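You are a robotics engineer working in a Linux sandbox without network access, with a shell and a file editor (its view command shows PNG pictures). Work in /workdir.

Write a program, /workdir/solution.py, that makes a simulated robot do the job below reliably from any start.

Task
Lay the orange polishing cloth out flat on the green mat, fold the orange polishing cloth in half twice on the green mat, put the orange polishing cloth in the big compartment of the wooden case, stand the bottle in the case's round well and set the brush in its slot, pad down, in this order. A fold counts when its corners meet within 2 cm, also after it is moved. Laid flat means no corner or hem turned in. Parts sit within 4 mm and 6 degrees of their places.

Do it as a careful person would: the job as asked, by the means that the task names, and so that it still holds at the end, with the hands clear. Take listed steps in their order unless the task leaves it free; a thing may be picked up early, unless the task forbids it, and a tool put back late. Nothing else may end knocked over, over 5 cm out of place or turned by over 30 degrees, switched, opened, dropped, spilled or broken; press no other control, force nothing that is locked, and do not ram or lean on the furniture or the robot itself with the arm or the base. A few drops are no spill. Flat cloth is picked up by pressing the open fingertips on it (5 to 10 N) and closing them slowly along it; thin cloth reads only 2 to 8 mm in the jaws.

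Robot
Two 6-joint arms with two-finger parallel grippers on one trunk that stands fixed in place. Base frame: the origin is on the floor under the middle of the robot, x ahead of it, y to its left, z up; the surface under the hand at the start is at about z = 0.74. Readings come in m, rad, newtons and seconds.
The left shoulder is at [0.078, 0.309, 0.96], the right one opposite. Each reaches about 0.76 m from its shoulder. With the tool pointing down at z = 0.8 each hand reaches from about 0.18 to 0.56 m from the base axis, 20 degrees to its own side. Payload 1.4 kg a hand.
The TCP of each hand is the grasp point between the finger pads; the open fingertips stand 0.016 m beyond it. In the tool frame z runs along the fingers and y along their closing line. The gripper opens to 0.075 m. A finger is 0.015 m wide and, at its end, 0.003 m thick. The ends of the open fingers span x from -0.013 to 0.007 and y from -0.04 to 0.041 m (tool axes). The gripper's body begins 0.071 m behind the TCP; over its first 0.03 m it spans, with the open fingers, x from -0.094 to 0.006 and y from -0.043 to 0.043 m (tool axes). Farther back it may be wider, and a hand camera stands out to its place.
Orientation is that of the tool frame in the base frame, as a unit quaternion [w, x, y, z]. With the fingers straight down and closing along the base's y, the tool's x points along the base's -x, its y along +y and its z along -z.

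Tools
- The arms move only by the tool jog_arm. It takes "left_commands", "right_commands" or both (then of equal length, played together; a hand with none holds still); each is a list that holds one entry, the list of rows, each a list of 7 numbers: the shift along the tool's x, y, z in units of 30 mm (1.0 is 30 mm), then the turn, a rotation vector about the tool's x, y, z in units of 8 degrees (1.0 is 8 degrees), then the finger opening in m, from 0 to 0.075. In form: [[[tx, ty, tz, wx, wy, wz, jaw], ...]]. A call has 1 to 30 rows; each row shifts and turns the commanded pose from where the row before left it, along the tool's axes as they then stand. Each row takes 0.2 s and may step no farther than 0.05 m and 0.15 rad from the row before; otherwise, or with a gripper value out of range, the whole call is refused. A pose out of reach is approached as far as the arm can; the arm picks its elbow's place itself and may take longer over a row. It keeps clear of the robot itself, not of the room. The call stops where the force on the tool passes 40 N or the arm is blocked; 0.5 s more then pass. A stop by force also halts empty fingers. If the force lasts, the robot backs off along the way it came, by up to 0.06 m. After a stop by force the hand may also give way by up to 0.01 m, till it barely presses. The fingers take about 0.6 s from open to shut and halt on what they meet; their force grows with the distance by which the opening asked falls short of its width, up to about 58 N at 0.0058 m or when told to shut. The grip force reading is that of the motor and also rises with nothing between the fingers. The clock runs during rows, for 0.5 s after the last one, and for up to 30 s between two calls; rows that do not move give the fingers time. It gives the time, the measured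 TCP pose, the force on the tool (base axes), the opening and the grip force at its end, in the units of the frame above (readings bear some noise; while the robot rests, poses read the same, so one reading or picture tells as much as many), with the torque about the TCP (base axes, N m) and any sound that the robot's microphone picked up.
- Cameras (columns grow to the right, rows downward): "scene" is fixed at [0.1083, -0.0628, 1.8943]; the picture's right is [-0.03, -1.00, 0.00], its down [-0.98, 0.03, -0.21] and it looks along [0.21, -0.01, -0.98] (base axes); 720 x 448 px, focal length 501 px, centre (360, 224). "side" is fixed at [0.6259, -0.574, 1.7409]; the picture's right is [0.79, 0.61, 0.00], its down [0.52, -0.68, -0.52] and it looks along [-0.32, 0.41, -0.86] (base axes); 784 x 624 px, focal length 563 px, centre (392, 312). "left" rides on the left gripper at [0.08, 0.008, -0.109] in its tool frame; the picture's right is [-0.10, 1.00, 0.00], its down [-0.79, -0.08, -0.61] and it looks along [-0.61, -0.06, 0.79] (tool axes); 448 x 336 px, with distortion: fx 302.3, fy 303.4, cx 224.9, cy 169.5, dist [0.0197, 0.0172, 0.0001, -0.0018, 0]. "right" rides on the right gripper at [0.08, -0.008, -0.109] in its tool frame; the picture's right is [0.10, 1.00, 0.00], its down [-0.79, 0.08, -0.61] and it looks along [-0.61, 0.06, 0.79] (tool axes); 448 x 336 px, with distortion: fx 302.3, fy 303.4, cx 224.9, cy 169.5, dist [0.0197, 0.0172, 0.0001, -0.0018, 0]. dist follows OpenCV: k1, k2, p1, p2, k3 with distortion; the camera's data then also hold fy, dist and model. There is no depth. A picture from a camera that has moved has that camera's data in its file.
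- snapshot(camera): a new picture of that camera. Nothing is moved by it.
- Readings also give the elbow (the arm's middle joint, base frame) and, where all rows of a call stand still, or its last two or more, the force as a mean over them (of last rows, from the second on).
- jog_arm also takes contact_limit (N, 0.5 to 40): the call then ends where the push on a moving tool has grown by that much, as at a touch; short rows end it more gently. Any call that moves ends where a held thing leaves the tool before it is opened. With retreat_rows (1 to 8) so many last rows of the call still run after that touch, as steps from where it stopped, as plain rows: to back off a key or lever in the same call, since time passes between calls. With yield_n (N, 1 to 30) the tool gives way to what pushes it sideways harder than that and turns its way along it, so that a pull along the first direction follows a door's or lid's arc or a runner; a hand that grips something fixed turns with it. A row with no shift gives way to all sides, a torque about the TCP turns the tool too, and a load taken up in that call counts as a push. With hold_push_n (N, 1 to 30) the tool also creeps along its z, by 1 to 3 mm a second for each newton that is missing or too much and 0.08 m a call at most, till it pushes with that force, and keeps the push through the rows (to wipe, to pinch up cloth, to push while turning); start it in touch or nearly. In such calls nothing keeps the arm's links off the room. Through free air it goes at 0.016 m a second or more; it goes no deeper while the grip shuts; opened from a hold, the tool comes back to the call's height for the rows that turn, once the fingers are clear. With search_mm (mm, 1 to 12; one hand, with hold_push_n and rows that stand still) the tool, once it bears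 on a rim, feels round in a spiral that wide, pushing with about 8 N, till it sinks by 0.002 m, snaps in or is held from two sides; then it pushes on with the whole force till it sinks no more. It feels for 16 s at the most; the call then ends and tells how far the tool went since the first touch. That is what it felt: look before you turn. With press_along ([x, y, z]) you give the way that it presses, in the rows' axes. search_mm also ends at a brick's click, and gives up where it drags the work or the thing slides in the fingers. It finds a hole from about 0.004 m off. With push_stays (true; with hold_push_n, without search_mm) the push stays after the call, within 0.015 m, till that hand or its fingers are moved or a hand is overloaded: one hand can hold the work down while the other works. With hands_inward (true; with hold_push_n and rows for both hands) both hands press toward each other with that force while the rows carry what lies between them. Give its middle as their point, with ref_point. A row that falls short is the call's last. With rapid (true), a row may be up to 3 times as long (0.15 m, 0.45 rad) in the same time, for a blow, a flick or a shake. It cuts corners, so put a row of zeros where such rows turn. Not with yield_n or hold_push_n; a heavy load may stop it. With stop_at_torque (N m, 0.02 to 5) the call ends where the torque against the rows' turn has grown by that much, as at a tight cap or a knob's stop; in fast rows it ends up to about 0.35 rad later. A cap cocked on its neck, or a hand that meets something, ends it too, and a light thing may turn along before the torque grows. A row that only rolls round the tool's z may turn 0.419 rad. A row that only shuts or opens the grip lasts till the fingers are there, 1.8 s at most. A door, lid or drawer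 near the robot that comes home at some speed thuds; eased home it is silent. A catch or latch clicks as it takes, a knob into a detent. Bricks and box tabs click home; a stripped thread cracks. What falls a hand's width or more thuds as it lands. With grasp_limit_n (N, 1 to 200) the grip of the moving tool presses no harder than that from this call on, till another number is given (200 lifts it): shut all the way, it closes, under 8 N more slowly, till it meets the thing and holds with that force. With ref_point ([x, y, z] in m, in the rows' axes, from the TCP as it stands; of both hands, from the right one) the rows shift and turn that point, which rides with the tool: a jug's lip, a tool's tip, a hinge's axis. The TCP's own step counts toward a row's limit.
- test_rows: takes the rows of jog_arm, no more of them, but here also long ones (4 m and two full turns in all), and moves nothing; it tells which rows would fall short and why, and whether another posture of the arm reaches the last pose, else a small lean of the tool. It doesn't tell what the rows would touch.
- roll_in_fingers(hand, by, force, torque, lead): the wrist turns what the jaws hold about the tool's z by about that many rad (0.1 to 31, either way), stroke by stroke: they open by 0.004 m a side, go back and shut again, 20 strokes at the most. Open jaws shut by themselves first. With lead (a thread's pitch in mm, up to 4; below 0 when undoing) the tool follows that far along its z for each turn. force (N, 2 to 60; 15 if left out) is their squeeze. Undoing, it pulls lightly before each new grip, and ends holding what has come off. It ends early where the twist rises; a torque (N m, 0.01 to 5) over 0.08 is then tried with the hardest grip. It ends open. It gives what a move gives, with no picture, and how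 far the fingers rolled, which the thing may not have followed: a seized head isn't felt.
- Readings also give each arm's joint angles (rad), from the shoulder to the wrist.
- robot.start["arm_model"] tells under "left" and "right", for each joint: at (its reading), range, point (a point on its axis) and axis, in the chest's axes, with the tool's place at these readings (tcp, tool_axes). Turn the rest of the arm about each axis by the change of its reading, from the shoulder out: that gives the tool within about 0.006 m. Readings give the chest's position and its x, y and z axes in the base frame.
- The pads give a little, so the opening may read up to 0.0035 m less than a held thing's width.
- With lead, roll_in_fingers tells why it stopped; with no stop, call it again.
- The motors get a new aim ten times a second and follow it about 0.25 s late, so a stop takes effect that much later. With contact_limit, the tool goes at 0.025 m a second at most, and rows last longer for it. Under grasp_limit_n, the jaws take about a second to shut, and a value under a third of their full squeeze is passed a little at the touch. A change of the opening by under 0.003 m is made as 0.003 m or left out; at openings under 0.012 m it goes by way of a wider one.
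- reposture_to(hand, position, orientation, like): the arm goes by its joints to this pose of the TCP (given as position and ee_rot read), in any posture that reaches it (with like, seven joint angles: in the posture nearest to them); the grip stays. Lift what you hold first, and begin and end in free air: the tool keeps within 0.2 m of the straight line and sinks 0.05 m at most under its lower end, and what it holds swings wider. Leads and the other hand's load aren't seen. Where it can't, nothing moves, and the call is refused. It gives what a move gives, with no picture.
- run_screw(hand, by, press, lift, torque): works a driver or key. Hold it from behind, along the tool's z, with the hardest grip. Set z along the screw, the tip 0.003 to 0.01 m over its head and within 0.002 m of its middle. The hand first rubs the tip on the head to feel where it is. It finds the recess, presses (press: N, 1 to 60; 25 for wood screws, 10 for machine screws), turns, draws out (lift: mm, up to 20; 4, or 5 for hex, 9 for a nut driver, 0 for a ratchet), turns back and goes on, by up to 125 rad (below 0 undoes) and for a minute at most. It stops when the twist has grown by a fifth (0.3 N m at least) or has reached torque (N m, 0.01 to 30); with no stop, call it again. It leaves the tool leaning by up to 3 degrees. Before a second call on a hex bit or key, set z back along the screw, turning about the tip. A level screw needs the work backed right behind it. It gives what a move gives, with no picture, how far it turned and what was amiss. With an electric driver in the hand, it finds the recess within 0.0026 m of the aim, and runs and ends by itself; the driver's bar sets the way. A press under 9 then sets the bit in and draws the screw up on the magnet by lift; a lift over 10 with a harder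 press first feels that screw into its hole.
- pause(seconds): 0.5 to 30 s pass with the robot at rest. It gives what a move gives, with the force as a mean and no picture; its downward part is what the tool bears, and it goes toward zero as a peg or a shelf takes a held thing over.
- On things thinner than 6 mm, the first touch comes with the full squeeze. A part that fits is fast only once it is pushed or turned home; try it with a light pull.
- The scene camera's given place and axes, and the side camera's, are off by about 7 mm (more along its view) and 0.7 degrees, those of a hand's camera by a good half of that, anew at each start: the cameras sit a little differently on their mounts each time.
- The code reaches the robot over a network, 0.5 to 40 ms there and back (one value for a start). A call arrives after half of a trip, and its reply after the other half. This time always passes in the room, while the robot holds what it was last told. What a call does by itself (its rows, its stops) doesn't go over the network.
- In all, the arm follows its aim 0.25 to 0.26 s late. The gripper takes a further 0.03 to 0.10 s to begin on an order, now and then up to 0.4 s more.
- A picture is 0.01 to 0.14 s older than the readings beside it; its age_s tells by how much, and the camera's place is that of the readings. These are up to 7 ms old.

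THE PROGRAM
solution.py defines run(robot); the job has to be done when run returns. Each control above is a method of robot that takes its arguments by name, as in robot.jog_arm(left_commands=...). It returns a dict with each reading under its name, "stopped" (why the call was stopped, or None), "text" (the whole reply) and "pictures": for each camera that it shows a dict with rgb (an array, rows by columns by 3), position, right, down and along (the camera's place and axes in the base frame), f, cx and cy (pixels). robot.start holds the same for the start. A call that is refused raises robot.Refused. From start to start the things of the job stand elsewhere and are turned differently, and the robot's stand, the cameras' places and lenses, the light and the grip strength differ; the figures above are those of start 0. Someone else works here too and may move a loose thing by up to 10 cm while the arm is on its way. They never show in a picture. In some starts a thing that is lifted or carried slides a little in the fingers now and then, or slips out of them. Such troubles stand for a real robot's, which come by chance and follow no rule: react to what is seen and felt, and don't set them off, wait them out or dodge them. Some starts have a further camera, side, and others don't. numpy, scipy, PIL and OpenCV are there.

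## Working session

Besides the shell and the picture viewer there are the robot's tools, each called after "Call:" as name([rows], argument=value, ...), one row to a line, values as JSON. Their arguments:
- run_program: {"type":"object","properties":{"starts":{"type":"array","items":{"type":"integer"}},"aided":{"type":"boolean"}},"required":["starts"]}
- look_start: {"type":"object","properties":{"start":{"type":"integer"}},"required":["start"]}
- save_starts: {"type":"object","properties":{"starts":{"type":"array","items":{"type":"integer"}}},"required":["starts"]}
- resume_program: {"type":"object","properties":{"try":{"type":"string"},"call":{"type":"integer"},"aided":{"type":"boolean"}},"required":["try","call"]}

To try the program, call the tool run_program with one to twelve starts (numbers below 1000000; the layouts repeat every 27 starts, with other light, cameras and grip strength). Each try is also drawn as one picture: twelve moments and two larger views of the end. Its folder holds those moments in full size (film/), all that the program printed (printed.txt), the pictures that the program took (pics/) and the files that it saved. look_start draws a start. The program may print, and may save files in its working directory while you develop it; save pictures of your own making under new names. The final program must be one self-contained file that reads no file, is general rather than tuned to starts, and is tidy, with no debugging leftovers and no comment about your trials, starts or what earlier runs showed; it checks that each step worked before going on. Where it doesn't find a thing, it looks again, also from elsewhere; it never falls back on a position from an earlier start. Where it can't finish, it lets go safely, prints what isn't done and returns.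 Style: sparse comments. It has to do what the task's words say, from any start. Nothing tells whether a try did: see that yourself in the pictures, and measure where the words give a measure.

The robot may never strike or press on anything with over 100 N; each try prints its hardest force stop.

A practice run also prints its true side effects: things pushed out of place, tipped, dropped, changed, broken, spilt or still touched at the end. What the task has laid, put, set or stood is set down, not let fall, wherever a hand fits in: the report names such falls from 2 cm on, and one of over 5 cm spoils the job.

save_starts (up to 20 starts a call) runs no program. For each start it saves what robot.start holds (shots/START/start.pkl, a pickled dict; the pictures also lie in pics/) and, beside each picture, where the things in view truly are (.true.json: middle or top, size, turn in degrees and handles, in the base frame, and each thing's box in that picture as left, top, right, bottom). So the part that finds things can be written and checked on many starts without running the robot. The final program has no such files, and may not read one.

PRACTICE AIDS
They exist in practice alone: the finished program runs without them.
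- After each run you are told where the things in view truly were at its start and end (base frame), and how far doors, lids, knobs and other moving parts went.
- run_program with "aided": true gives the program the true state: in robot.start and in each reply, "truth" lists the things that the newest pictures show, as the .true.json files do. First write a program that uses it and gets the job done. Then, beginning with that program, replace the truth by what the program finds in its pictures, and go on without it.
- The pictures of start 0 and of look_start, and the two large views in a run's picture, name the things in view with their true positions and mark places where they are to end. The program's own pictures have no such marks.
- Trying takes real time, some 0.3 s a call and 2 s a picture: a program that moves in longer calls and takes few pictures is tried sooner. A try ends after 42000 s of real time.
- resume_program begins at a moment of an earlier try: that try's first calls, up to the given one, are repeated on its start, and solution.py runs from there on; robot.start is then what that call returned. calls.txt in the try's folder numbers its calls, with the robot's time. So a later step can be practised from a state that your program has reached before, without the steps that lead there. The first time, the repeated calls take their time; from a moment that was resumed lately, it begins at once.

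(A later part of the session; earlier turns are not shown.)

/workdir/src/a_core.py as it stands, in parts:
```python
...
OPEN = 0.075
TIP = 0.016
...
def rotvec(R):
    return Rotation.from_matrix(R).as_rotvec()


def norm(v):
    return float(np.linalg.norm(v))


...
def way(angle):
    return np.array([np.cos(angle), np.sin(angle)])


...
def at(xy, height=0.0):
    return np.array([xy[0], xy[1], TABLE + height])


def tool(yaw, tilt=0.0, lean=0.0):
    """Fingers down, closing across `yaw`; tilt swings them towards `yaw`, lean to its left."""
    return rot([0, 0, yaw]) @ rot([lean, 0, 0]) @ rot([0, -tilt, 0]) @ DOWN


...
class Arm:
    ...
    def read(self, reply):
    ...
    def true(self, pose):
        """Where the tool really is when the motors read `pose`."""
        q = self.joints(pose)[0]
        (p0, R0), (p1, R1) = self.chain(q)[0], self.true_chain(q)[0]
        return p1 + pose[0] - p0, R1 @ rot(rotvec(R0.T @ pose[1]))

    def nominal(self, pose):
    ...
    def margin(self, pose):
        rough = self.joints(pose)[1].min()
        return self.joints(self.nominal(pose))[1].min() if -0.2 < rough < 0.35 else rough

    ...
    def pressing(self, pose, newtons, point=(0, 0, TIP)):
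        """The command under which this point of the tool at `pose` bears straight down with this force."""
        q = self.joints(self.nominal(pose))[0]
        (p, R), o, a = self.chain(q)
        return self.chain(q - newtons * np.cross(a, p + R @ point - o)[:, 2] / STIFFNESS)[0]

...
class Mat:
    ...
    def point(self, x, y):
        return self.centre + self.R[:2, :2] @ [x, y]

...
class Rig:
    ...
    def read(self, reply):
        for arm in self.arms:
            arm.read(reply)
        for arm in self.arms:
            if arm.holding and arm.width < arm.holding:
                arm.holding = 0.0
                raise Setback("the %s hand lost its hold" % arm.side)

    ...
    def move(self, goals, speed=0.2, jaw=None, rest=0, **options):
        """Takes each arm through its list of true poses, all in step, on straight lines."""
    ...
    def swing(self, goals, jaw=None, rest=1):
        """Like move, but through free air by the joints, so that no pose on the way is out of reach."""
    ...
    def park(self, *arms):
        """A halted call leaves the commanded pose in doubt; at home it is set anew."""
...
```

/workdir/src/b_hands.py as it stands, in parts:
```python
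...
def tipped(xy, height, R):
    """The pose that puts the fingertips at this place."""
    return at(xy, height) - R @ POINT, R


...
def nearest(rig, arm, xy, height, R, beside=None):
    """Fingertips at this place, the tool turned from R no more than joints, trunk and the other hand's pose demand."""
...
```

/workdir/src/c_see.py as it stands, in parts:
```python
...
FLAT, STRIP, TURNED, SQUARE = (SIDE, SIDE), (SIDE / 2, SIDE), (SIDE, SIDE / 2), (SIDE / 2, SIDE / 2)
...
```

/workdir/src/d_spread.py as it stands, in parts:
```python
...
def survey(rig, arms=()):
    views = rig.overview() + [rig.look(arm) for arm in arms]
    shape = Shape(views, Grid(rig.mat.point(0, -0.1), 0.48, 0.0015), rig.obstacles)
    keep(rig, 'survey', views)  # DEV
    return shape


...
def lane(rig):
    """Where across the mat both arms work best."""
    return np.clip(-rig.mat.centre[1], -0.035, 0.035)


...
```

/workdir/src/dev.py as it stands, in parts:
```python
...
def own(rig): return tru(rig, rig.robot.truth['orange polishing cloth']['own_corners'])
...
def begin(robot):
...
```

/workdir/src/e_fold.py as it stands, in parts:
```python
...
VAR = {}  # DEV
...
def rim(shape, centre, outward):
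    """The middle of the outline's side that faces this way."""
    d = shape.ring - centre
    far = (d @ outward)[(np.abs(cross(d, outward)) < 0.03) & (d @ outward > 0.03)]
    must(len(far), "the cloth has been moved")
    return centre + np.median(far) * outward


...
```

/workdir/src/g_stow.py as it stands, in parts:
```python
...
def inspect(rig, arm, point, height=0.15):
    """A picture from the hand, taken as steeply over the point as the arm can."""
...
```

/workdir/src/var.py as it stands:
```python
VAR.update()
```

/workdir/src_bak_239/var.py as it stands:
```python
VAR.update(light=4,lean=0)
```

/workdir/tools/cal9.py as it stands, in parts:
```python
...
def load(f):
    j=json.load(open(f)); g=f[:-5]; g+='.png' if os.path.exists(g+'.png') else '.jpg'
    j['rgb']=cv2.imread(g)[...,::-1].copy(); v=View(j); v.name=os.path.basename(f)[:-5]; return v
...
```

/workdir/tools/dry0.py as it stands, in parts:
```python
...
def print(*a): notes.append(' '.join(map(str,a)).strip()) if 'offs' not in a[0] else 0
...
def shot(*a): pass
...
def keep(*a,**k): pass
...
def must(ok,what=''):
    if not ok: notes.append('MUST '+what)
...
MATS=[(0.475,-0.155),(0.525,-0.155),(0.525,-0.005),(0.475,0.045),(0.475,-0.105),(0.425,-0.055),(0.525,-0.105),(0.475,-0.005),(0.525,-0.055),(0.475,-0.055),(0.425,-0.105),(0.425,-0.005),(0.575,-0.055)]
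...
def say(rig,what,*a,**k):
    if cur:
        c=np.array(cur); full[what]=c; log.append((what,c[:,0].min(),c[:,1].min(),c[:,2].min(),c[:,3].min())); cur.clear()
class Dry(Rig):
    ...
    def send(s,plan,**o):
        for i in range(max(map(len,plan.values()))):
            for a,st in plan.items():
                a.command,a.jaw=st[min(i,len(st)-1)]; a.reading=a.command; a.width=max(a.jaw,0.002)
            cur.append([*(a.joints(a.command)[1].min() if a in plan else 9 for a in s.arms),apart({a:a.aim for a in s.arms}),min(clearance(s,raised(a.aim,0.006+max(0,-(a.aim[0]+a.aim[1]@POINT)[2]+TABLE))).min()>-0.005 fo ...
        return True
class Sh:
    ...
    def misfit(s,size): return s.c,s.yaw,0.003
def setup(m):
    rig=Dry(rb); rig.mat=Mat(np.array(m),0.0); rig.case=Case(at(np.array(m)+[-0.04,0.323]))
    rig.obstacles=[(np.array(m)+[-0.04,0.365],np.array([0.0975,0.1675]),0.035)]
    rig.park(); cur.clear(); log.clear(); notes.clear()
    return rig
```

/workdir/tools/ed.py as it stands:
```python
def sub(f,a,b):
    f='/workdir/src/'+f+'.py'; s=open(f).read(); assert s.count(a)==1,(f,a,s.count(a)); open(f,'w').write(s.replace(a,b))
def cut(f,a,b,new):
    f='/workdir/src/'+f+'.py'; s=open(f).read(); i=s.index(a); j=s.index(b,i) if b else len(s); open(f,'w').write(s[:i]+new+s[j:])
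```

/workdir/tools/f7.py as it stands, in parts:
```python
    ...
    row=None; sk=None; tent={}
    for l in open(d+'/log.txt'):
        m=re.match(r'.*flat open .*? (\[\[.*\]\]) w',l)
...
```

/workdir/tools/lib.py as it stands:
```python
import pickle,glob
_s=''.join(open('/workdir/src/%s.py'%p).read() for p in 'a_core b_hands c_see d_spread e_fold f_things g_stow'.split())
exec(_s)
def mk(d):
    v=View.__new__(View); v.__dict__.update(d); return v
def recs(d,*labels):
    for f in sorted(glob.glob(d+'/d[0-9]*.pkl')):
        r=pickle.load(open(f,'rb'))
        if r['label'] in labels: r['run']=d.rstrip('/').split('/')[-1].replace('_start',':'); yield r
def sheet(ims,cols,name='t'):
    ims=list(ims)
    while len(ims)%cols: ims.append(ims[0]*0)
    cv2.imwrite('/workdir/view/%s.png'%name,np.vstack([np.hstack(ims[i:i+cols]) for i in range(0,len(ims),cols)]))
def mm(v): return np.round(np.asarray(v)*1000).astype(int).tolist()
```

```bash
cd /workdir; cp -r src src_bak_245; for f in a_core b_hands d_spread e_fold; do cp src_bak_210/$f.py src/$f.py; done; diff src_bak_210/e_fold.py src_bak_239/e_fold.py | cut -c1-200; sed -n 66,77p src/a_core.py; sed -n 149,168p src/a_core.py; sed -n 207,226p src/a_core.py; sed -n 246,281p src/a_core.py; sed -n 473,660p src/a_core.py
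```

```text
6c6,7
< VAR = {'push': (10, 16), 'n': 0}  # DEV
---
> SHOVEL, BITE = 1.05, 0.026
> VAR = {'push': (16,), 'n': 0, 'light': 4, 'lean': 0}  # DEV
8,10c9,11
< Grip = namedtuple("Grip", "outs tilts gap push lead")
< SINGLE = Grip((0.076, 0.076), (0.47, 0.47), GAP, 6, 0.0025)
< DOUBLE = Grip((0.05, 0.046), (0.47, 0.65), OPEN, 10, 0.0015)
---
> Grip = namedtuple("Grip", "outs tilts gap push lead stack")
> SINGLE = Grip((0.076, 0.076), (0.47, 0.47), GAP, 6, 0.0025, 0.004)
> DOUBLE = Grip((0.05, 0.046), (0.47, 0.65), OPEN, 10, 0.0015, 0.006)
48c49
<     places = {arm: (centre - lead + arm.sign * out * across, tool(heading(-arm.sign * across), tilt))
---
>     places = {arm: (centre - lead + arm.sign * out * across, tool(heading(-arm.sign * across), tilt, arm.sign * VAR['lean'] * (grip is DOUBLE)))
63c64
<     good = pinch(rig, places, grip.gap, push, ease=0.019)
---
>     good = pinch(rig, places, grip.gap, push, ease=0.019, light=VAR['light'] if grip is DOUBLE else LIGHT)
88c89,90
<     go([*[(rig.edge + s, height) for s, height in BRINK], (crease - 0.015, 0.02), (crease, 0.008)], speed=0.12, rest=1)
---
>     go([*[(rig.edge + s, height) for s, height in BRINK], (rig.edge + 0.075, grip.stack), (crease, grip.stack)], speed=0.12, rest=1)
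>     rel(rig, 'laid' + '12'[grip is DOUBLE], mat.yaw)  # DEV
125c127
<     turn(rig, shape, SQUARE, (-0.045, lane(rig)))
---
>     turn(rig, shape, SQUARE, (-0.045, -0.005))
136,161c138,165
< def wedge(rig, shape, centre, yaw, stack):
<     """One finger of the left hand bears on the folded cloth while the other wedges under its crease, which runs along
<     `yaw` to the left of the centre. Unlike a pinch, this takes all layers."""
<     arm, gap, outward = rig.left, 0.048, way(yaw + np.pi / 2)
<     inner = centre + 0.035 * outward
< 
<     def closing(width, tilt, rise=0.0):
<         lean = np.arcsin(min(stack / (width + 0.003), 0.55))
<         R, toe = tool(yaw, tilt, -lean), np.array([min(0.005, 0.04 * tilt - 0.003), -width / 2, TIP])
<         return (at(inner, min(stack, np.sin(lean) * (width + 0.003)) + rise) - R @ toe, R), toe
< 
<     def bearing(width, push):
<         pose, toe = closing(width, tilt)
<         return arm.pressing(pose, push, toe)
< 
<     tilt = max(np.arange(0, 0.65, 0.05), key=lambda t: min(0.12, *(arm.margin(closing(w, t)[0]) for w in (gap, 0.006))))
<     must(arm.margin(closing(gap, tilt)[0]) > 0.03, "the cloth is out of reach")
<     must(hover(rig, {arm: (inner, tool(yaw, tilt))}, gap))
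<     view = rig.look(arm)
<     must(unmoved(view, shape), "the cloth has been moved")
<     inner = rim(Shape([view], Grid(inner, 0.06, 0.0005), height=stack), centre, outward) - (gap - 0.008) * outward
<     must(rig.move({arm: [closing(gap, tilt, rise)[0] for rise in (0.04, 0.006)]}, speed=0.1))
<     rig.send({arm: [(bearing(gap, push), gap) for push in (0, 2.5, 5, 5)]
<               + [(bearing(width, 5), width) for width in np.arange(gap - 0.004, 0.011, -0.004)]
<               + [(bearing(0.006, 5), 0)] * 2})
<     rel(rig, 'wedged %.2f w%d' % (tilt, arm.width * 1e4), yaw + np.pi / 2, arm)  # DEV
---
> def scoop(rig, shape):
>     """The right hand pins the folded cloth while a finger of the left one slides under its crease. Unlike a pinch,
>     this takes all layers and does not shift them."""
>     arm, pin = rig.arms
>     centre, yaw, _ = shape.misfit(SQUARE)
>     outward, R = way(yaw + np.pi / 2), tool(yaw, 0, -SHOVEL)
>     crease = rim(shape, centre, outward)
> 
>     def shovel(out, height, width=0.04, push=0):
>         toe = np.array([-0.003, width / 2 + 0.003, TIP])
>         pose = at(crease + out * outward, height) - R @ toe, R
>         return (arm.pressing(pose, push, toe), width) if push else pose
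> 
>     def pinning(height):
>         return tipped(crease - 0.085 * outward, height, tool(yaw + np.pi / 2, 0.45))
> 
>     must(arm.margin(shovel(-BITE, 0)) > 0.03, "the cloth is out of reach")
>     must(rig.swing({arm: shovel(0.04, 0.07), pin: pinning(0.07)}, jaw=OPEN))
>     must(unmoved(rig.look(pin), shape), "the cloth has been moved")
>     arm.jaw = 0.04
>     must(rig.move({arm: [shovel(0.015, h) for h in (0.03, 0.008)], pin: [pinning(h) for h in (0.03, 0.008)]}, speed=0.1))
>     rig.send({pin: [(pin.pressing(pinning(0.003), 4), OPEN)],
>               arm: [shovel(out, 0, push=1.5) for out in np.r_[0.015, 0.015, np.linspace(0.015, -BITE, 6), -BITE]]})
>     rel(rig, 'under', yaw + np.pi / 2, arm); shot(rig, pin, 'f')  # DEV
>     rig.send({arm: [(arm.nominal(shovel(-BITE, 0.002, width)), width) for width in (0.03, 0.02, 0.01, 0, 0, 0)]})
>     rig.move({pin: [pinning(h) for h in (0.01, 0.05)]}, speed=0.12)
>     rig.park(pin)
>     rel(rig, 'wedged 0 w%d' % (arm.width * 1e4), yaw + np.pi / 2, arm)  # DEV
163,165c167,168
<         arm.holding = 0.0
<         rig.send({arm: [(bearing(width, 2.5), width) for width in np.linspace(0.006, gap, 5)]})
<         rig.move({arm: closing(gap, tilt, 0.03)[0]}, speed=0.1)
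---
>         unclasp(rig, [arm], 0.012)
>         rig.move({arm: [shovel(0.01, h, 0.012) for h in (0.004, 0.04)]}, speed=0.1)
167c170
<     return inner, tilt
---
>     return crease - BITE * outward
184,188c187,189
<     centre, yaw, _ = shape.misfit(SQUARE)
<     crease, tilt = wedge(rig, shape, centre, yaw, 0.006)
< 
<     path = (-0.185, 0.048, 0.6), (-0.05, 0.048, 0.6), (0.0, 0.034, 0.5), (0.054, 0.024, 0.25)
<     tow(rig, arm, tilt, [np.r_[crease + 0.02 * way(yaw + np.pi / 2), 0.03, 0.6],
---
>     grip, tilt = scoop(rig, shape), 0
>     path = (-0.185, 0.048, 0.9), (-0.05, 0.048, 0.7), (0.0, 0.034, 0.6), (0.046, 0.022, 0.5)
>     tow(rig, arm, tilt, [np.r_[grip + [0, 0.03], 0.025, SHOVEL],
193,194c194,195
<     rig.move({arm: [nearest(rig, arm, case.point(BAY + [0, s]), height, tool(yaw, tilt, -0.25))
<                     for s, height in ((0.062, 0.035), (0.07, 0.06), (0.06, 0.1))]}, speed=0.08)
---
>     rig.move({arm: [nearest(rig, arm, case.point(BAY + [0, s]), height, tool(yaw, tilt, -lean))
>                     for s, height, lean in ((0.06, 0.028, 0.3), (0.07, 0.06, 0.3), (0.06, 0.1, 0.3))]}, speed=0.08)
def at(xy, height=0.0):
    return np.array([xy[0], xy[1], TABLE + height])


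def tool(yaw, tilt=0.0, lean=0.0):
    """Fingers down, closing across `yaw`; tilt swings them towards `yaw`, lean to its left."""
    return rot([0, 0, yaw]) @ rot([lean, 0, 0]) @ rot([0, -tilt, 0]) @ DOWN


def blend(a, b, t):
    return a[0] + (b[0] - a[0]) * t, a[1] @ rot(rotvec(a[1].T @ b[1]) * t)



# ---------------------------------------------------------------- arms

REST = np.array([0, 0, np.pi / 2, np.pi / 2, np.pi / 2, 0])
LOW = np.array([-2.58, -1.53, 0.50, -1.535, 0.035, -2.059])
HIGH = np.array([2.58, 2.05, 3.05, 1.535, 3.106, 2.059])
WRIST = np.array([-0.044, 0, -0.1663])
FINGERTIPS = np.array([[0.0056, -0.0396, TIP], [0.0056, 0.0396, TIP]])
FINGER = [np.array([(x, y, z) for z, low, high, thick in part for x in (low, high) for y in (0, thick)]) for part in (
    ((TIP, -0.013, 0.007, 0.004), (-0.005, -0.02, 0.008, 0.008)),
    ((-0.005, -0.02, 0.008, 0.008), (-0.07, -0.04, 0.02, 0.03)))]
SAG = np.radians([0, 0.033, 0.06, 0.22, 0.2, 0])
STIFFNESS = np.array([80, 80, 80, 10, 10, 10])
PLAY = np.radians([0, 0, 0, 0.08, 0.14, 0])
# base shift and tilt, six joint zeros, camera shift and turn, the base's own share of shift and yaw
PRIOR = np.array([0.02, 0.012, 0.003, 0.004, 0.014, 0.012, 0.008, 0.01, 0.05, 0.025, 0.06,
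                  0.006, 0.004, 0.007, 0.007, 0.005, 0.005, 0.006, 0.006, 0.012])


    def joints(self, pose):
        """Joint angles for a pose, and how far each stays inside its range."""
        p, R = pose
        w = p + R @ WRIST - [*self.base, 0.96]
        yaw = np.arctan2(w[1], w[0])
        M = rot([0, 0, -yaw]) @ R @ DOWN
        pitch, swing = np.arctan2(M[0, 2], M[2, 2]), np.arcsin(np.clip(-M[1, 2], -1, 1))
        roll = np.arctan2(M[1, 0], M[1, 1])
        r, z = np.hypot(w[0], w[1]) - 0.02 + 0.074 * np.sin(pitch), w[2] + 0.074 * np.cos(pitch)
        upper, fore = 0.264, np.hypot(0.245, 0.06)
        c = (r * r + z * z - upper ** 2 - fore ** 2) / (2 * upper * fore)
        bend = np.arccos(np.clip(c, -1, 1))
        shoulder = np.arctan2(r, z) - np.arctan2(fore * np.sin(bend), upper + fore * np.cos(bend))
        elbow = bend - np.arctan2(0.245, 0.06)
        s = self.sign
        q = np.array([-s * yaw, shoulder, elbow, pitch - shoulder - elbow, s * swing, s * roll]) + REST
        slack = q - LOW
        slack[2] = 1.07 * (0.966 - c)
        return q, np.minimum(slack, HIGH - q)

    def true(self, pose):
        """Where the tool really is when the motors read `pose`."""
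        q = self.joints(pose)[0]
        (p0, R0), (p1, R1) = self.chain(q)[0], self.true_chain(q)[0]
        return p1 + pose[0] - p0, R1 @ rot(rotvec(R0.T @ pose[1]))

    def nominal(self, pose):
        guess = pose
        for _ in range(6):
            p, R = self.true(guess)
            guess = guess[0] + pose[0] - p, rot(rotvec(pose[1] @ R.T @ guess[1]))
            if norm(pose[0] - p) < 0.0005:
                break
        return guess

    def margin(self, pose):
        rough = self.joints(pose)[1].min()
        return self.joints(self.nominal(pose))[1].min() if -0.2 < rough < 0.35 else rough

    @property
    def pose(self):
        return self.true(self.reading)

    @property
    def aim(self):
        return self.true(self.command)

    def pressing(self, pose, newtons, point=(0, 0, TIP)):
        """The command under which this point of the tool at `pose` bears straight down with this force."""
        q = self.joints(self.nominal(pose))[0]
        (p, R), o, a = self.chain(q)
        return self.chain(q - newtons * np.cross(a, p + R @ point - o)[:, 2] / STIFFNESS)[0]

    def bearing(self, xy):
        return heading(np.asarray(xy)[:2] - self.base)

class Rig:
    """Both arms and all cameras, in the frame that the mat defines."""

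    def __init__(self, robot):
        self.robot = robot
        self.left, self.right = self.arms = [Arm(side, robot.start) for side in ("left", "right")]
        self.fixed = {name: None for name in ("scene", "side") if name in robot.start["pictures"]}
        self.mat = self.edge = self.case = None
        self.wood = {}
        self.obstacles = []
        self.curl = 0.003

    def other(self, arm):
        return self.left if arm is self.right else self.right

    def read(self, reply):
        for arm in self.arms:
            arm.read(reply)
        for arm in self.arms:
            if arm.holding and arm.width < arm.holding:
                arm.holding = 0.0
                raise Setback("the %s hand lost its hold" % arm.side)

    def jog(self, steps, **options):
        """Plays the first steps in one call; returns how many are behind it, and why it ended early if it did."""
        rows, done, after = {arm: [] for arm in steps[0]}, 0, []
        while done < len(steps) and len(after) < 30:
            parts = 1
            for arm, ((p, R), _) in steps[done].items():
                p0, R0 = arm.command
                length = max(norm(p - p0) / 0.048, norm(rotvec(R0.T @ R)) / 0.145)
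                parts = max(parts, np.ceil(length / (3 if options.get("rapid") else 1)))
            for arm, (pose, arm.jaw) in steps[done].items():
                (p0, R0), (p, R) = arm.command, blend(arm.command, pose, 1 / parts)
                row = np.r_[R0.T @ (p - p0) / 0.03, np.degrees(rotvec(R0.T @ R)) / 8]
                rows[arm].append([*np.where(np.abs(row) < 1e-6, 0, row).tolist(), float(arm.jaw)])
                arm.command = p, R
            done += parts == 1
            after.append((done, {arm: arm.command for arm in rows}))
        reply = self.robot.jog_arm(**{arm.side + "_commands": [rows[arm]] for arm in rows}, **options)
        halt = reply["stopped"] or "".join(re.findall(r".*out of reach.*", reply["text"]))
        if halt:
            row = re.search(r"row (\d+)", halt)
            done, poses = after[min(int(row.group(1)), len(after)) - 1 if row else -1]
            for arm in rows:
                arm.read(reply)
                arm.command = arm.reading if reply["stopped"] or arm.side + " hand" in halt else poses[arm]
                arm.astray = True
        self.read(reply)
        return done, halt

    def send(self, plan, **options):
        """Plays lists of (nominal pose, jaw); returns whether all of it was carried out, or very nearly."""
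        steps = [{arm: own[min(i, len(own) - 1)] for arm, own in plan.items()}
                 for i in range(max(len(own) for own in plan.values()))]
        halts = 0
        while steps:
            done, halt = self.jog(steps, **options)
            if halt:
                halts += 1
                short = [float(metres) for metres in re.findall(r"short by ([\d.]+) m", halt)]
                if halts > 6 or "left the tool" not in halt and max(short, default=1) > 0.02:
                    return False
                done = done if short else max(done - 1, 0)
            steps = steps[done:]
        return True

    def move(self, goals, speed=0.2, jaw=None, rest=0, **options):
        """Takes each arm through its list of true poses, all in step, on straight lines."""
        goals = {arm: [poses] if isinstance(poses, tuple) else poses for arm, poses in goals.items()}
        plan = {arm: [] for arm in goals}
        last = {arm: arm.aim for arm in goals}
        for i in range(max(len(poses) for poses in goals.values())):
            ends = {arm: poses[min(i, len(poses) - 1)] for arm, poses in goals.items()}
            count = max(max(norm(ends[a][0] - last[a][0]) / (0.2 * min(speed, 0.21)),
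                            norm(rotvec(last[a][1].T @ ends[a][1])) / min(0.125, speed)) for a in goals)
            count = max(1, int(np.ceil(count)))
            for arm in goals:
                width = arm.jaw if jaw is None else jaw
                plan[arm] += [(arm.nominal(blend(last[arm], ends[arm], (k + 1) / count)), width)
                              for k in range(count)]
            last = ends
        for steps in plan.values():
            steps += steps[-1:] * rest
        return self.send(plan, **options)

    def swing(self, goals, jaw=None, rest=1):
        """Like move, but through free air by the joints, so that no pose on the way is out of reach."""
        spans = {arm: (arm.joints(arm.command)[0], arm.joints(arm.nominal(pose))[0]) for arm, pose in goals.items()}
        count = 1
        for arm, (q0, q1) in spans.items():
            poses = [arm.chain(q0 + (q1 - q0) * t)[0] for t in np.linspace(0, 1, 9)]
            for (p0, R0), (p1, R1) in zip(poses, poses[1:]):
                count = max(count, int(np.ceil(8 * max(norm(p1 - p0) / 0.045, norm(rotvec(R0.T @ R1)) / 0.14))))
        plan = {arm: [] for arm in spans}
        for (arm, (q0, q1)), k in product(spans.items(), range(count + rest)):
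            p, R = arm.chain(q0 + (np.clip(q1, LOW + 0.02, HIGH - 0.02) - q0) * min(k + 1, count) / count)[0]
            lift = max(TABLE + 0.045 - p[2] - TIP * R[2, 2], 0)
            plan[arm].append(((p + lift * UP, R), arm.jaw if jaw is None else jaw))
        return self.send(plan)

    def grip(self, arms, jaw, rows=1, **options):
        return self.send({arm: [(arm.command, arm.jaw + (jaw - arm.jaw) * (k + 1) / rows) for k in range(rows)]
                          for arm in arms}, **options)

    def look(self, camera):
        name = camera.side if isinstance(camera, Arm) else camera
        view = View(self.robot.snapshot(camera=name)["pictures"][name])
        view.wood = self.wood.get(name)
        if isinstance(camera, Arm):
            camera.place(view)
            view.hidden[262:, 70:] = 1
            for side, part in product((1, -1), FINGER):
                view.hide(view.tool[0] + ((part + [0, camera.width / 2, 0]) * [1, side, 1]) @ view.tool[1].T)
        elif self.fixed[name] is not None:
            view.pos, view.R = self.fixed[name]
        return view

    def overview(self):
        return [self.look(name) for name in self.fixed]

    def home(self, arm, aside=0.52):
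        return np.r_[arm.base + 0.242 * way(aside * arm.sign), 0.98], tool((aside - 0.07) * arm.sign, 0.1)

    def park(self, *arms):
        """A halted call leaves the commanded pose in doubt; at home it is set anew."""
        arms = arms or self.arms
        if self.swing({arm: self.home(arm) for arm in arms}):
            for arm in (arm for arm in arms if arm.astray or norm(arm.reading[0] - arm.command[0]) > 0.015):
                x, y, z, w = Rotation.from_matrix(arm.command[1]).as_quat()
                with suppress(self.robot.Refused):
                    self.read(self.robot.reposture_to(hand=arm.side, position=arm.command[0].tolist(),
                                                      orientation=[w, x, y, z], like=np.insert(arm.q, 2, 0).tolist()))
                    arm.astray = False

    def survey_poses(self, arm, count):
        """Well spread poses from which the hand camera sees the edges of the mat."""
        options = []
        for yaw, tilt, lean, far in product(np.linspace(-1.2, 1.2, 9), np.linspace(-0.4, 0.5, 6),
                                            (-0.35, 0, 0.35), (0.33, 0.40, 0.47)):
            R = tool(arm.bearing(self.mat.centre) + yaw, tilt, lean)
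            sight = R @ unit([-0.4, 0, 0.9])
            p = at(self.mat.centre) - far * sight - R @ arm.lens
            q, slack = arm.joints((p, R))
            if slack.min() > 0.1 and sight[2] < -0.6 and p[2] > 0.9 and p[0] > 0.24 and p[1] * arm.sign > -0.14:
                options.append((q * [2, 1.5, 1.5, 1, 1.5, 0.7], (p, R)))
        chosen = [min(options, key=lambda o: o[0][5])]
        while len(chosen) < count:
            chosen.append(max(options, key=lambda o: min(norm(o[0] - c[0]) for c in chosen)))
        poses = [pose for _, pose in sorted(chosen, key=lambda o: o[0][5])]
        yaw = -arm.sign * arm.bearing(self.mat.centre)
        first, last = (arm.chain([yaw + 0.35 * s, 0.93, 0.63, 1.44, np.pi / 2 + 0.3 * s, 1.25 * s])[0] for s in (-1, 1))
        return [first, *poses, last]

    def calibrate(self):
        self.park()
        for aside in (0.75, 1.0, None):
            views = self.overview()
            self.mat = find_mat(views)
            if self.mat:
                break
            must(aside, "the mat is not to be seen")
            self.swing({arm: self.home(arm, aside) for arm in self.arms})
        for name, view in zip(self.fixed, views):
            self.mat.align(view)
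            self.fixed[name] = view.pos, view.R
            self.wood[name] = self.mat.table_colour([view])
        self.edge = self.mat.table_edge(views)
        for arm in self.arms:
            views = []
            for count in (8, 13):
                for pose in self.survey_poses(arm, count):
                    self.swing({arm: pose})
                    views.append(self.look(arm))
                if arm.calibrate(views, self.mat):
                    break
            else:
                raise Failed("the %s hand's camera does not agree with the mat" % arm.side)
            self.wood[arm.side] = self.mat.table_colour(views)
            self.park(arm)
```

```bash
cd /workdir; cp src_bak_239/e_fold.py src_bak_239/b_hands.py src/; grep -h -E "free2|turned|wedged|\] bay" runs/210_*/log.txt | awk '{printf "%s:%s ", $2, ($2=="wedged"?$5:$3); if($2=="bay") print ""}' | sed 's/turned:[0-9][0-9][0-9]\/[0-9]* //g; s/free2/\nfree2/g' | head -30; grep -H "fold_once \[" runs/241_*/log.txt | cut -c1-200 | sed 's/runs\///; s/\/log.txt//; s/open.*top//'
```

```text
free2:17/17 turned:18/18 wedged:13/13 bay:25/25 

free2:22/22 turned:28/28 wedged:33/34 bay:35/36 

free2:41/41 turned:41/42 
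free2:21/21 turned:21/21 
free2:23/23 turned:22/23 wedged:27/28 bay:37/37 

free2:21/21 turned:21/21 
free2:39/39 turned:39/39 wedged:24/24 bay:30/30 

free2:31/31 turned:32/32 
free2:7/7 turned:7/7 
free2:19/19 turned:19/19 
free2:22/22 turned:23/23 
free2:10/12 turned:11/13 
free2:14/15 turned:13/15 
free2:33/33 turned:33/33 
free2:26/26 turned:25/25 wedged:22/22 bay:24/24 

free2:42/42 turned:41/41 241_start108:[168 261s] fold_once [84, 12, 133, 71]  22 [[-115,169,1],[-120,-88,9],[-122,-88,1],[-114,164,1]] w [250, 246]
241_start108:[452 754s] fold_once [85, 17, 75, 70]  34 [[-99,-108,2],[-117,-74,1],[-118,157,1],[-122,150,1]] w [246, 248]
241_start109:[203 322s] fold_once [65, 4, 68, 70]  12 [[-126,162,1],[-125,155,12],[-131,-95,3],[-133,-89,1]] w [250, 250]
241_start110:[245 401s] fold_once [6, 63, 66, 66]  13 [[109,139,1],[115,-116,1],[-133,-124,1],[-142,121,1]] w [246, 244]
241_start110:[264 427s] fold_once [8, 65, 67, 65]  13 [[102,141,1],[110,-114,1],[-135,-126,1],[-147,117,1]] w [246, 246]
241_start110:[289 460s] fold_once [67, 3, 126, 66]  14 [[-137,129,1],[-130,-125,1],[-131,-126,2],[-132,118,2]] w [251, 251]
241_start113:[164 254s] fold_once [74, 8, 67, 67]  19 [[-118,94,2],[-117,86,2],[-109,-167,1],[-114,-161,1]] w [246, 248]
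241_start113:[318 512s] fold_once [66, 3, 65, 66]  12 [[-116,-163,1],[-117,90,1],[-117,90,1],[-116,-161,1]] w [251, 248]
241_start113:[454 731s] fold_once [84, 18, 132, 69]  22 [[-118,89,1],[-109,-164,1],[-114,-165,2],[-116,84,2]] w [248, 251]
241_start114:[219 346s] fold_once [72, 4, 67, 68]  14 [[-128,160,1],[-129,152,1],[-123,-98,1],[-127,-94,1]] w [250, 244]
241_start114:[451 719s] fold_once [73, 13, 72, 74]  28 [[-126,-94,9],[-131,-84,1],[-111,170,8],[-121,152,15]] w [250, 247]
241_start116:[174 266s] fold_once [68, 3, 66, 66]  9 [[-74,-97,1],[-77,154,2],[-79,161,1],[-73,-91,1]] w [250, 250]
241_start116:[313 490s] fold_once [65, 3, 126, 67]  10 [[-78,161,1],[-75,-91,3],[-75,-94,3],[-80,160,1]] w [248, 250]
241_start122:[320 508s] fold_once [66, 3, 125, 66]  8 [[-133,-92,1],[-136,162,5],[-133,159,4],[-132,-93,1]] w [248, 248]
241_start124:[354 597s] fold_once [80, 7, 74, 72]  17 [[-85,165,3],[-93,157,7],[-88,-92,7],[-91,-91,6]] w [246, 248]
241_start128:[315 514s] fold_once [67, 3, 126, 69]  10 [[-77,-117,2],[-79,136,2],[-80,136,1],[-79,-119,1]] w [249, 246]
241_start129:[199 322s] fold_once [5, 67, 67, 67]  10 [[105,156,8],[-141,150,10],[-150,-97,1],[105,-99,1]] w [251, 251]
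241_start129:[208 334s] fold_once [5, 69, 67, 67]  10 [[97,155,8],[-149,154,10],[-163,-93,1],[92,-100,1]] w [251, 251]
241_start129:[233 376s] fold_once [71, 6, 128, 68]  16 [[-136,158,1],[-136,150,13],[-129,-98,2],[-128,-93,1]] w [251, 246]
241_start129:[428 720s] fold_once [8, 71, 68, 67]  11 [[-150,164,1],[-148,-86,10],[104,-98,1],[101,152,11]] w [251, 251]
241_start129:[453 758s] fold_once [72, 7, 126, 68]  16 [[-131,162,1],[-130,-85,12],[-125,-99,6],[-132,152,1]] w [251, 248]
241_start131:[164 252s] fold_once [69, 3, 127, 67]  11 [[-129,-92,1],[-128,157,11],[-130,160,3],[-129,-90,1]] w [250, 247]
241_start131:[387 610s] fold_once [69, 3, 126, 67]  13 [[-130,-93,1],[-135,155,4],[-133,158,5],[-129,-89,13]] w [250, 250]
```

```bash
cd /workdir; python3 - <<'E'
import json,glob,numpy as np
for s in range(27):
    T={}
    for f in glob.glob(f'shots/{s}/pics/*.true.json'):
        j=json.load(open(f))
        for t in (j if isinstance(j,list) else j.get('things',j)): T[t['name']]=t
    if not T: continue
    m=np.array(T['green mat']['top'])
    print(s,m[:2],{k.split()[-1]:np.round((np.array(t.get('centre',t.get('top')))-m)[:2]*1000).astype(int).tolist() for k,t in T.items() if k not in('green mat','orange polishing cloth')})
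E
grep -n "obstacles" src/[a-h]_*.py | cut -c1-170
```

```text
0 [ 0.475 -0.155] {'case': [-40, 323], 'bottle': [25, 590], 'brush': [-76, 487], 'tray': [-40, 365]}
1 [ 0.525 -0.155] {'case': [-40, 323], 'bottle': [29, 576], 'brush': [-76, 487], 'tray': [-40, 365]}
2 [ 0.525 -0.005] {'case': [-40, 323], 'bottle': [15, 552], 'brush': [-76, 487], 'tray': [-40, 365]}
3 [ 0.525 -0.155] {'case': [-40, 323], 'bottle': [51, 575], 'brush': [-76, 487], 'tray': [-40, 365]}
4 [ 0.475 -0.155] {'case': [-40, 323], 'bottle': [25, 603], 'brush': [-76, 487], 'tray': [-40, 365]}
5 [0.475 0.045] {'case': [-40, 323], 'bottle': [20, 601], 'brush': [-76, 487], 'tray': [-40, 365]}
6 [ 0.475 -0.105] {'case': [-40, 323], 'bottle': [24, 592], 'brush': [-76, 487], 'tray': [-40, 365]}
7 [ 0.525 -0.155] {'case': [-40, 323], 'bottle': [3, 593], 'brush': [-76, 487], 'tray': [-40, 365]}
8 [ 0.425 -0.055] {'case': [-40, 323], 'bottle': [28, 598], 'brush': [-76, 487], 'tray': [-40, 365]}
9 [ 0.525 -0.105] {'case': [-40, 323], 'bottle': [-39, 601], 'brush': [-76, 487], 'tray': [-40, 365]}
10 [ 0.475 -0.105] {'case': [-40, 323], 'bottle': [20, 487], 'brush': [-76, 487], 'tray': [-40, 365]}
11 [ 0.475 -0.105] {'case': [-40, 323], 'bottle': [-31, 593], 'brush': [-76, 487], 'tray': [-40, 365]}
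12 [ 0.475 -0.005] {'case': [-40, 323], 'bottle': [-3, 588], 'brush': [-76, 487], 'tray': [-40, 365]}
13 [ 0.475 -0.105] {'case': [-40, 323], 'bottle': [57, 570], 'brush': [-76, 487], 'tray': [-40, 365]}
14 [ 0.525 -0.055] {'case': [-40, 323], 'bottle': [-2, 598], 'brush': [-76, 487], 'tray': [-40, 365]}
15 [ 0.475 -0.055] {'case': [-40, 323], 'bottle': [50, 600], 'brush': [-76, 487], 'tray': [-40, 365]}
16 [ 0.425 -0.105] {'case': [-40, 323], 'bottle': [24, 594], 'brush': [-76, 487], 'tray': [-40, 365]}
17 [ 0.525 -0.055] {'case': [-40, 323], 'bottle': [-54, 604], 'brush': [-76, 487], 'tray': [-40, 365]}
18 [ 0.525 -0.105] {'case': [-40, 323], 'bottle': [25, 594], 'brush': [-76, 487], 'tray': [-40, 365]}
19 [ 0.475 -0.155] {'case': [-40, 323], 'bottle': [-39, 578], 'brush': [-76, 487], 'tray': [-40, 365]}
20 [ 0.425 -0.005] {'case': [-40, 323], 'bottle': [43, 576], 'brush': [-76, 487], 'tray': [-40, 365]}
21 [ 0.575 -0.055] {'case': [-40, 323], 'bottle': [10, 573], 'brush': [-76, 487], 'tray': [-40, 365]}
22 [ 0.525 -0.055] {'case': [-40, 323], 'bottle': [10, 583], 'brush': [-76, 487], 'tray': [-40, 365]}
23 [ 0.525 -0.105] {'case': [-40, 323], 'bottle': [0, 581], 'brush': [-76, 487], 'tray': [-40, 365]}
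24 [ 0.475 -0.055] {'case': [-40, 323], 'bottle': [23, 567], 'brush': [-76, 487], 'tray': [-40, 365]}
25 [ 0.475 -0.105] {'case': [-40, 323], 'bottle': [-53, 583], 'brush': [-76, 487], 'tray': [-40, 365]}
26 [ 0.525 -0.155] {'case': [-40, 323], 'bottle': [20, 487], 'brush': [-76, 487], 'tray': [-40, 365]}
src/a_core.py:482:        self.obstacles = []
src/b_hands.py:37:    for centre, half, top in rig.obstacles:
src/d_spread.py:11:    shape = Shape(views, Grid(rig.mat.point(0, -0.1), 0.48, 0.0015), rig.obstacles)
src/d_spread.py:27:        shape = Shape([inspect(rig, arm, at(xy), 0.25)], Grid(xy, 0.3, 0.0015), rig.obstacles)
src/d_spread.py:51:    close = Shape([view], Grid(xy, 0.09, 0.0007), rig.obstacles)
src/e_fold.py:255:    shape = Shape([view], Grid(shape.centre, 0.14, 0.001), rig.obstacles, 0.005)
src/g_stow.py:31:            rig.obstacles = [(rig.case.point(TRAY_CENTRE), np.abs(rig.case.R[:2, :2]) @ TRAY_HALF, 0.035)]
```

```bash
cd /workdir; cat > src/exp105.py <<'E'
VAR.update(lean=1.15, bite=0.022, gap=0.07, rise=0.042, inset=0.05, deep=0.05, top=0.095, end=-0.5, past=0.0, low=0.012, push=8, mouth=0.045, tilt=0.47, pin=0)
def pics(rig, what):
    rel(rig, what, VAR['yaw']); shot(rig, rig.left, 'f')
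def fold_twice(rig, shape):
    helper, arm = rig.arms
    centre, yaw, _ = shape.misfit(STRIP); VAR['yaw'] = yaw
    ahead, left = way(yaw), way(yaw + np.pi / 2)
    line = rim(shape, centre, -ahead) + VAR['inset'] * ahead
    first, last = (rim(shape, line, d) for d in (-left, left))
    gap, bite, mouth, length = VAR['gap'], VAR['bite'], VAR['mouth'], norm(last - first)
    def arching(height, s=VAR['deep']):
        return nearest(rig, helper, first + s * left, height, tool(yaw - np.pi / 2, VAR['tilt']))
    def shovel(s, height, width=mouth, push=0):
        R, toe = tool(yaw, 0, VAR['lean']), np.array([-0.003, -width / 2 - 0.003, TIP])
        pose = at(first + s * left, height) - R @ toe, R
        return (arm.pressing(pose, push, toe), width) if push else pose
    def held(s, height, lean):
        R = tool(yaw, 0, lean)
        return at(first + s * left, height) - R @ [-0.003, 0, TIP], R
    must(rig.swing({helper: arching(0.06, VAR['deep'] + 0.03), arm: shovel(-0.04, 0.06)}, jaw=gap))
    arm.jaw = mouth
    must(rig.move({helper: [arching(h) for h in (0.03, 0.008)], arm: [shovel(-0.018, h) for h in (0.03, 0.008)]}, speed=0.1))
    print('  helper turned', np.round(rotvec(arching(0)[1] @ tool(yaw - np.pi / 2, VAR['tilt']).T), 2))
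    rig.send({helper: [(helper.pressing(arching(0), f), j) for f, j in [(f, gap) for f in np.linspace(0, VAR['push'], 4)] + [(VAR['push'], j) for j in np.linspace(gap, VAR['rise'], 7)]]})
    pics(rig, 'arch')
    rig.send({arm: [shovel(s, 0, push=1.0) for s in np.r_[-0.018, -0.018, np.linspace(-0.018, bite, 6), bite]]})
    pics(rig, 'under')
    rig.send({arm: [(arm.nominal(shovel(bite, 0.002 + 0.25 * (mouth - w), w)), w) for w in np.r_[np.linspace(mouth, 0, 5)[1:], 0, 0]]})
    pics(rig, 'shut')
    rig.move({helper: [arching(0.01), arching(0.04), arching(0.07, 0.2)]}, speed=0.12)
    helper.jaw = OPEN
    rig.swing({helper: tipped(last + 0.1 * left - 0.05 * ahead, 0.1, tool(yaw - np.pi / 2, 0.3))})
    pics(rig, 'off w%d' % (arm.width * 1e4))
    r = length / 2 - bite
    end = next((l for l in np.arange(VAR['end'], 0.6, 0.05) if arm.margin(held(length - bite + 0.03, 0.03, l)) > 0.08), 0.6); print('  end %.2f' % end)
    def arc(a, b):
        must(rig.move({arm: [held(length / 2 - r * np.cos(t) + VAR['past'] * t / np.pi, VAR['top'] * np.sin(t) * 0.8 + 0.014 + (VAR['low'] - 0.014) * t / np.pi, np.interp(t, (0, np.pi), (VAR['lean'], end))) for t in np.arange(a, b + 1) * np.pi / 12]}, speed=0.125, rest=1))
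    arc(1, 6); pics(rig, 'up')
    rig.park(helper)
    arc(7, 10); pics(rig, 'over')
    arc(11, 12); pics(rig, 'down')
    s = length - bite + VAR['past']
    rig.move({arm: held(s + 0.012, VAR['low'], end)}, speed=0.06, jaw=0.02, rest=2)
    pics(rig, 'open')
    rig.move({arm: [held(s + 0.035, 0.012, end), held(s + 0.04, 0.05, end + 0.1)]}, speed=0.06)
    pics(rig, 'free2')
def main(robot):
    global LIMIT
    LIMIT = 9999
    rig = begin(robot)
    shape = survey(rig)
    c = own(rig); rig.order = list(np.lexsort((c[:, 2], c[:, 1] < c[:, 1].mean())))
    rel(rig, 'start', 0)
    fold_twice(rig, shape)
    rig.park(); shape = survey(rig); keep(rig, 'f', [inspect(rig, rig.right, at(shape.centre), 0.16)]); shot(rig, 'side' if 'side' in rig.fixed else 'scene', 'f'); rig.park(); say(rig, 'done')
E
cat > tools/dry18.py <<'E'
exec(open('/workdir/tools/dry0.py').read())
def rel(*a): pass
exec(open('/workdir/src/%s.py'%sys.argv[1]).read())
exec('VAR.update(%s)'%(sys.argv[2] if len(sys.argv)>2 else ''))
def pics(rig,w): say(rig,w[:4])
for m in MATS:
    rig=setup(m)
    fold_twice(rig,Sh(rig.mat.point(np.clip(0.48-m[0],-0.005,0.05)-0.06,lane(rig)),0,STRIP))
    builtins.print(m,' '.join('%s %s %.2f %d%s|'%(w,'%.2f'%a if a<9 else '-',b,1000*c,'' if d else ' X') for w,a,b,c,d in [(l[0],*map(float,l[1:])) for l in log]),notes)
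E
python3 tools/dry18.py exp105
```

```text
(0.475, -0.155) arch 0.12 0.12 60| unde - 0.36 31| shut - 0.43 31| off  0.12 9.00 36| up - 0.52 179| over 0.31 0.50 200| down - 0.26 340| open - 0.20 329| free - 0.08 308| ['helper turned [-0.1  -0.07  0.01]', 'end -0.10']
(0.525, -0.155) arch 0.12 0.02 67| unde - 0.25 42| shut - 0.42 42| off  0.12 9.00 39| up - 0.50 184| over 0.31 0.41 210| down - 0.23 399| open - 0.18 388| free - 0.08 367| ['helper turned [-0.17 -0.14  0.02]', 'end 0.10']
(0.525, -0.005) arch 0.29 0.33 48| unde - 0.40 18| shut - 0.39 17| off  0.28 9.00 31| up - 0.44 194| over 0.31 0.36 213| down - 0.22 359| open - 0.17 348| free - 0.07 321| ['helper turned [0. 0. 0.]', 'end 0.55']
(0.475, 0.045) arch 0.35 0.35 49| unde - 0.40 20| shut - 0.39 20| off  0.55 9.00 31| up - 0.46 191| over 0.31 0.44 207| down - 0.26 325| open - 0.20 314| free - 0.08 287| ['helper turned [0. 0. 0.]', 'end 0.40']
(0.475, -0.105) arch 0.15 0.31 48| unde - 0.40 17| shut - 0.39 17| off  0.14 9.00 30| up - 0.47 184| over 0.31 0.48 204| down - 0.26 339| open - 0.21 328| free - 0.09 307| ['helper turned [0. 0. 0.]', 'end 0.10']
(0.425, -0.055) arch 0.34 0.33 49| unde - 0.40 20| shut - 0.38 19| off  0.43 9.00 31| up - 0.45 189| over 0.31 0.50 206| down - 0.30 334| open - 0.25 323| free - 0.13 302| ['helper turned [0. 0. 0.]', 'end 0.30']
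(0.525, -0.105) arch 0.12 0.28 55| unde - 0.40 25| shut - 0.39 25| off  0.12 9.00 34| up - 0.46 189| over 0.31 0.40 212| down - 0.24 392| open - 0.19 381| free - 0.09 357| ['helper turned [-0.06 -0.05  0.01]', 'end 0.30']
(0.475, -0.005) arch 0.34 0.34 49| unde - 0.40 20| shut - 0.39 20| off  0.50 9.00 31| up - 0.45 191| over 0.31 0.48 208| down - 0.30 335| open - 0.25 323| free - 0.13 297| ['helper turned [0. 0. 0.]', 'end 0.40']
(0.525, -0.055) arch 0.19 0.32 47| unde - 0.40 17| shut - 0.38 17| off  0.18 9.00 30| up - 0.44 193| over 0.31 0.39 213| down - 0.25 371| open - 0.20 360| free - 0.10 334| ['helper turned [0. 0. 0.]', 'end 0.50']
(0.475, -0.055) arch 0.34 0.33 49| unde - 0.40 19| shut - 0.38 19| off  0.41 9.00 31| up - 0.45 189| over 0.31 0.47 206| down - 0.27 335| open - 0.22 324| free - 0.10 303| ['helper turned [0. 0. 0.]', 'end 0.30']
(0.425, -0.105) arch 0.18 0.31 48| unde - 0.40 18| shut - 0.39 18| off  0.16 9.00 30| up - 0.47 184| over 0.31 0.51 204| down - 0.29 338| open - 0.23 326| free - 0.12 305| ['helper turned [0. 0. 0.]', 'end 0.10']
(0.425, -0.005) arch 0.35 0.34 49| unde - 0.40 20| shut - 0.39 20| off  0.53 9.00 31| up - 0.46 190| over 0.31 0.46 206| down - 0.27 325| open - 0.21 314| free - 0.09 290| ['helper turned [0. 0. 0.]', 'end 0.35']
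(0.575, -0.055) arch 0.12 0.29 56| unde - 0.34 25| shut - 0.38 25| off  0.12 9.00 34| up - 0.42 196| over 0.31 0.13 219| down - 0.01 395| open - -0.03 385| free - -0.13 359| ['helper turned [-0.06 -0.08  0.01]', 'end 0.60']
```

```bash
cd /workdir; python3 - <<'E'
exec(open('tools/ed.py').read())
sub('exp105',"""        R = tool(yaw, 0, lean)
        return at(first + s * left, height) - R @ [-0.003, 0, TIP], R
""","""        poses = ((at(first + s * left, height) - R @ [-0.003, 0, TIP], R) for R in (tool(yaw, 0, l) for l in np.arange(lean, 1.3, 0.04)))
        return next(pose for pose in poses if arm.margin(pose) > 0.08)
""")
sub('exp105',"""held(length - bite + 0.03, 0.03, l)) > 0.08), 0.6)""","""tipped(first + (length - bite) * left, 0.012, tool(yaw, 0, l))) > 0.08), 0.6)""")
E
python3 tools/dry18.py exp105 | awk -F'|' '{print substr($1,1,16),$6,$7,$8,$9,$10}'
cat > tools/v105.sh <<'E'
echo "VAR.update($1)" > src/var.py; echo "$2" >> src/var.py
python3 tools/build.py $(cat tools/ALL) ${EXP:-exp105} var @241_start131:164 @241_start109:203 @241_start113:164 @241_start116:174 @241_start129:233 @241_start114:219 @241_start108:168 $MORE
E
sh tools/v105.sh ""
```

```text
(0.475, -0.155)   over 0.31 0.42 195  down - 0.13 318  open - 0.12 316  free - 0.11 312  ['helper turned [-0.1  -0.07  0.01]', 'end -0.20']
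(0.525, -0.155)   over 0.31 0.37 209  down - 0.18 388  open - 0.13 377  free - 0.12 374  ['helper turned [-0.17 -0.14  0.02]', 'end 0.05']
(0.525, -0.005)   over 0.31 0.32 212  down - 0.17 353  open - 0.12 342  free - 0.09 315  ['helper turned [0. 0. 0.]', 'end 0.50']
(0.475, 0.045) a  over 0.31 0.39 206  down - 0.19 317  open - 0.13 307  free - 0.09 281  ['helper turned [0. 0. 0.]', 'end 0.35']
(0.475, -0.105)   over 0.31 0.39 202  down - 0.14 316  open - 0.13 314  free - 0.12 312  ['helper turned [0. 0. 0.]', 'end -0.00']
(0.425, -0.055)   over 0.31 0.40 204  down - 0.17 315  open - 0.11 304  free - 0.10 293  ['helper turned [0. 0. 0.]', 'end 0.20']
(0.525, -0.105)   over 0.31 0.36 211  down - 0.19 383  open - 0.14 373  free - 0.08 351  ['helper turned [-0.06 -0.05  0.01]', 'end 0.25']
(0.475, -0.005)   over 0.31 0.39 205  down - 0.18 317  open - 0.11 306  free - 0.10 289  ['helper turned [0. 0. 0.]', 'end 0.30']
(0.525, -0.055)   over 0.31 0.31 211  down - 0.14 359  open - 0.09 348  free - 0.08 327  ['helper turned [0. 0. 0.]', 'end 0.40']
(0.475, -0.055)   over 0.31 0.37 204  down - 0.15 316  open - 0.08 305  free - 0.09 295  ['helper turned [0. 0. 0.]', 'end 0.20']
(0.425, -0.105)   over 0.31 0.42 202  down - 0.17 315  open - 0.10 304  free - 0.09 301  ['helper turned [0. 0. 0.]', 'end -0.00']
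(0.425, -0.005)   over 0.31 0.37 204  down - 0.14 306  open - 0.13 303  free - 0.09 282  ['helper turned [0. 0. 0.]', 'end 0.25']
(0.575, -0.055)   over 0.31 0.13 219  down - 0.08 402  open - 0.10 403  free - 0.10 376  ['helper turned [-0.06 -0.08  0.01]', 'end 0.60']
TWICE fold_twice
```

Call:
resume_program(try="241_start131", call=164, aided=true)

```text
start 131: the program ran to its end; ended at 295 s after 44 calls; force stops 0; side effects: none; picture: runs/246_start131/film.png
truly, at the start (base frame, m): orange polishing cloth middle [0.549, -0.384, 0.758], its own corners [[0.539, -0.275, 0.741], [0.559, -0.36, 0.741], [0.628, -0.461, 0.741], [0.475, -0.386, 0.741]], 28% lying open; green mat top [0.525, -0.105, 0.74], turned -90.0 degrees; big compartment of the wooden case top [0.485, 0.248, 0.75], turned -90.0 degrees; cleaner bottle middle [0.525, 0.476, 0.789], turned 106.0 degrees; record brush middle [0.449, 0.382, 0.76], turned -81.0 degrees; cleaning job tray middle [0.485, 0.26, 0.747], turned -90.0 degrees; wooden case middle [0.485, 0.218, 0.758], turned -90.0 degrees
truly, at the end (base frame, m): orange polishing cloth middle [0.459, -0.07, 0.741], its own corners [[0.405, -0.197, 0.741], [0.397, 0.052, 0.748], [0.396, 0.056, 0.744], [0.404, -0.196, 0.741]], 51% lying open; green mat top [0.525, -0.105, 0.74], turned -90.0 degrees; big compartment of the wooden case top [0.485, 0.248, 0.75], turned -90.0 degrees; cleaner bottle middle [0.525, 0.476, 0.789], turned 106.0 degrees; record brush middle [0.449, 0.382, 0.76], turned -81.0 degrees; cleaning job tray middle [0.485, 0.26, 0.747], turned -90.0 degrees; wooden case middle [0.485, 0.218, 0.758], turned -90.0 degrees; channel one fader middle [0.484, -0.748, 0.789], slid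 to 0.0 (shut 0.0, open 0.07)
truly, parts that move: channel one fader slides from 0 (shut) to 70 (open) mm: 0 at the start, 0 to 0 on the way, 0 at the end; channel two fader slides from 0 (shut) to 70 (open) mm: 8 at the start, 8 to 8 on the way, 8 at the end; channel three fader slides from 0 (shut) to 70 (open) mm: 4 at the start, 4 to 4 on the way, 4 at the end; channel four fader slides from 0 (shut) to 70 (open) mm: 0 at the start, 0 to 0 on the way, 0 at the end
```

```bash
cd /workdir; cat runs/246_start131/log.txt; G=1 python3 tools/fp.py f 5 360 246_start131
```

```text
  [170] start  252/252 [[2,-3,8],[1,-252,-2],[1,-250,-2]] b [-129, 161, 3]
  helper turned [-0.06 -0.05  0.01]
  [174] arch   252/252 [[1,-4,4],[6,-252,-3],[6,-250,-3]] b [-129, 161, 4]
  [177] under  250/250 [[1,-4,4],[10,-250,1],[11,-249,0]] b [-129, 161, 4]
  [180] shut   250/250 [[1,-4,4],[17,-248,-1],[9,-250,2]] b [-129, 161, 4]
  [184] off w11 250/250 [[1,-4,4],[17,-248,-1],[10,-250,3]] b [-129, 161, 4]
  end 0.25
  [187] up     253/253 [[1,-4,4],[8,-253,-3],[7,-252,-3]] b [-129, 161, 4]
  [191] over   253/253 [[1,-4,4],[8,-253,-3],[7,-252,-3]] b [-129, 161, 4]
  [194] down   253/253 [[1,-4,4],[8,-253,-3],[7,-252,-3]] b [-129, 161, 4]
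  [197] open   253/253 [[1,-4,4],[8,-253,-3],[7,-252,-3]] b [-129, 161, 4]
  [200] free2  253/253 [[1,-4,4],[8,-253,-3],[7,-252,-3]] b [-129, 161, 4]
[208 295s] done open 0.51 top 10 [[-119,-93,1],[-129,156,8],[-130,160,4],[-120,-92,1]] w [749, 199]
```

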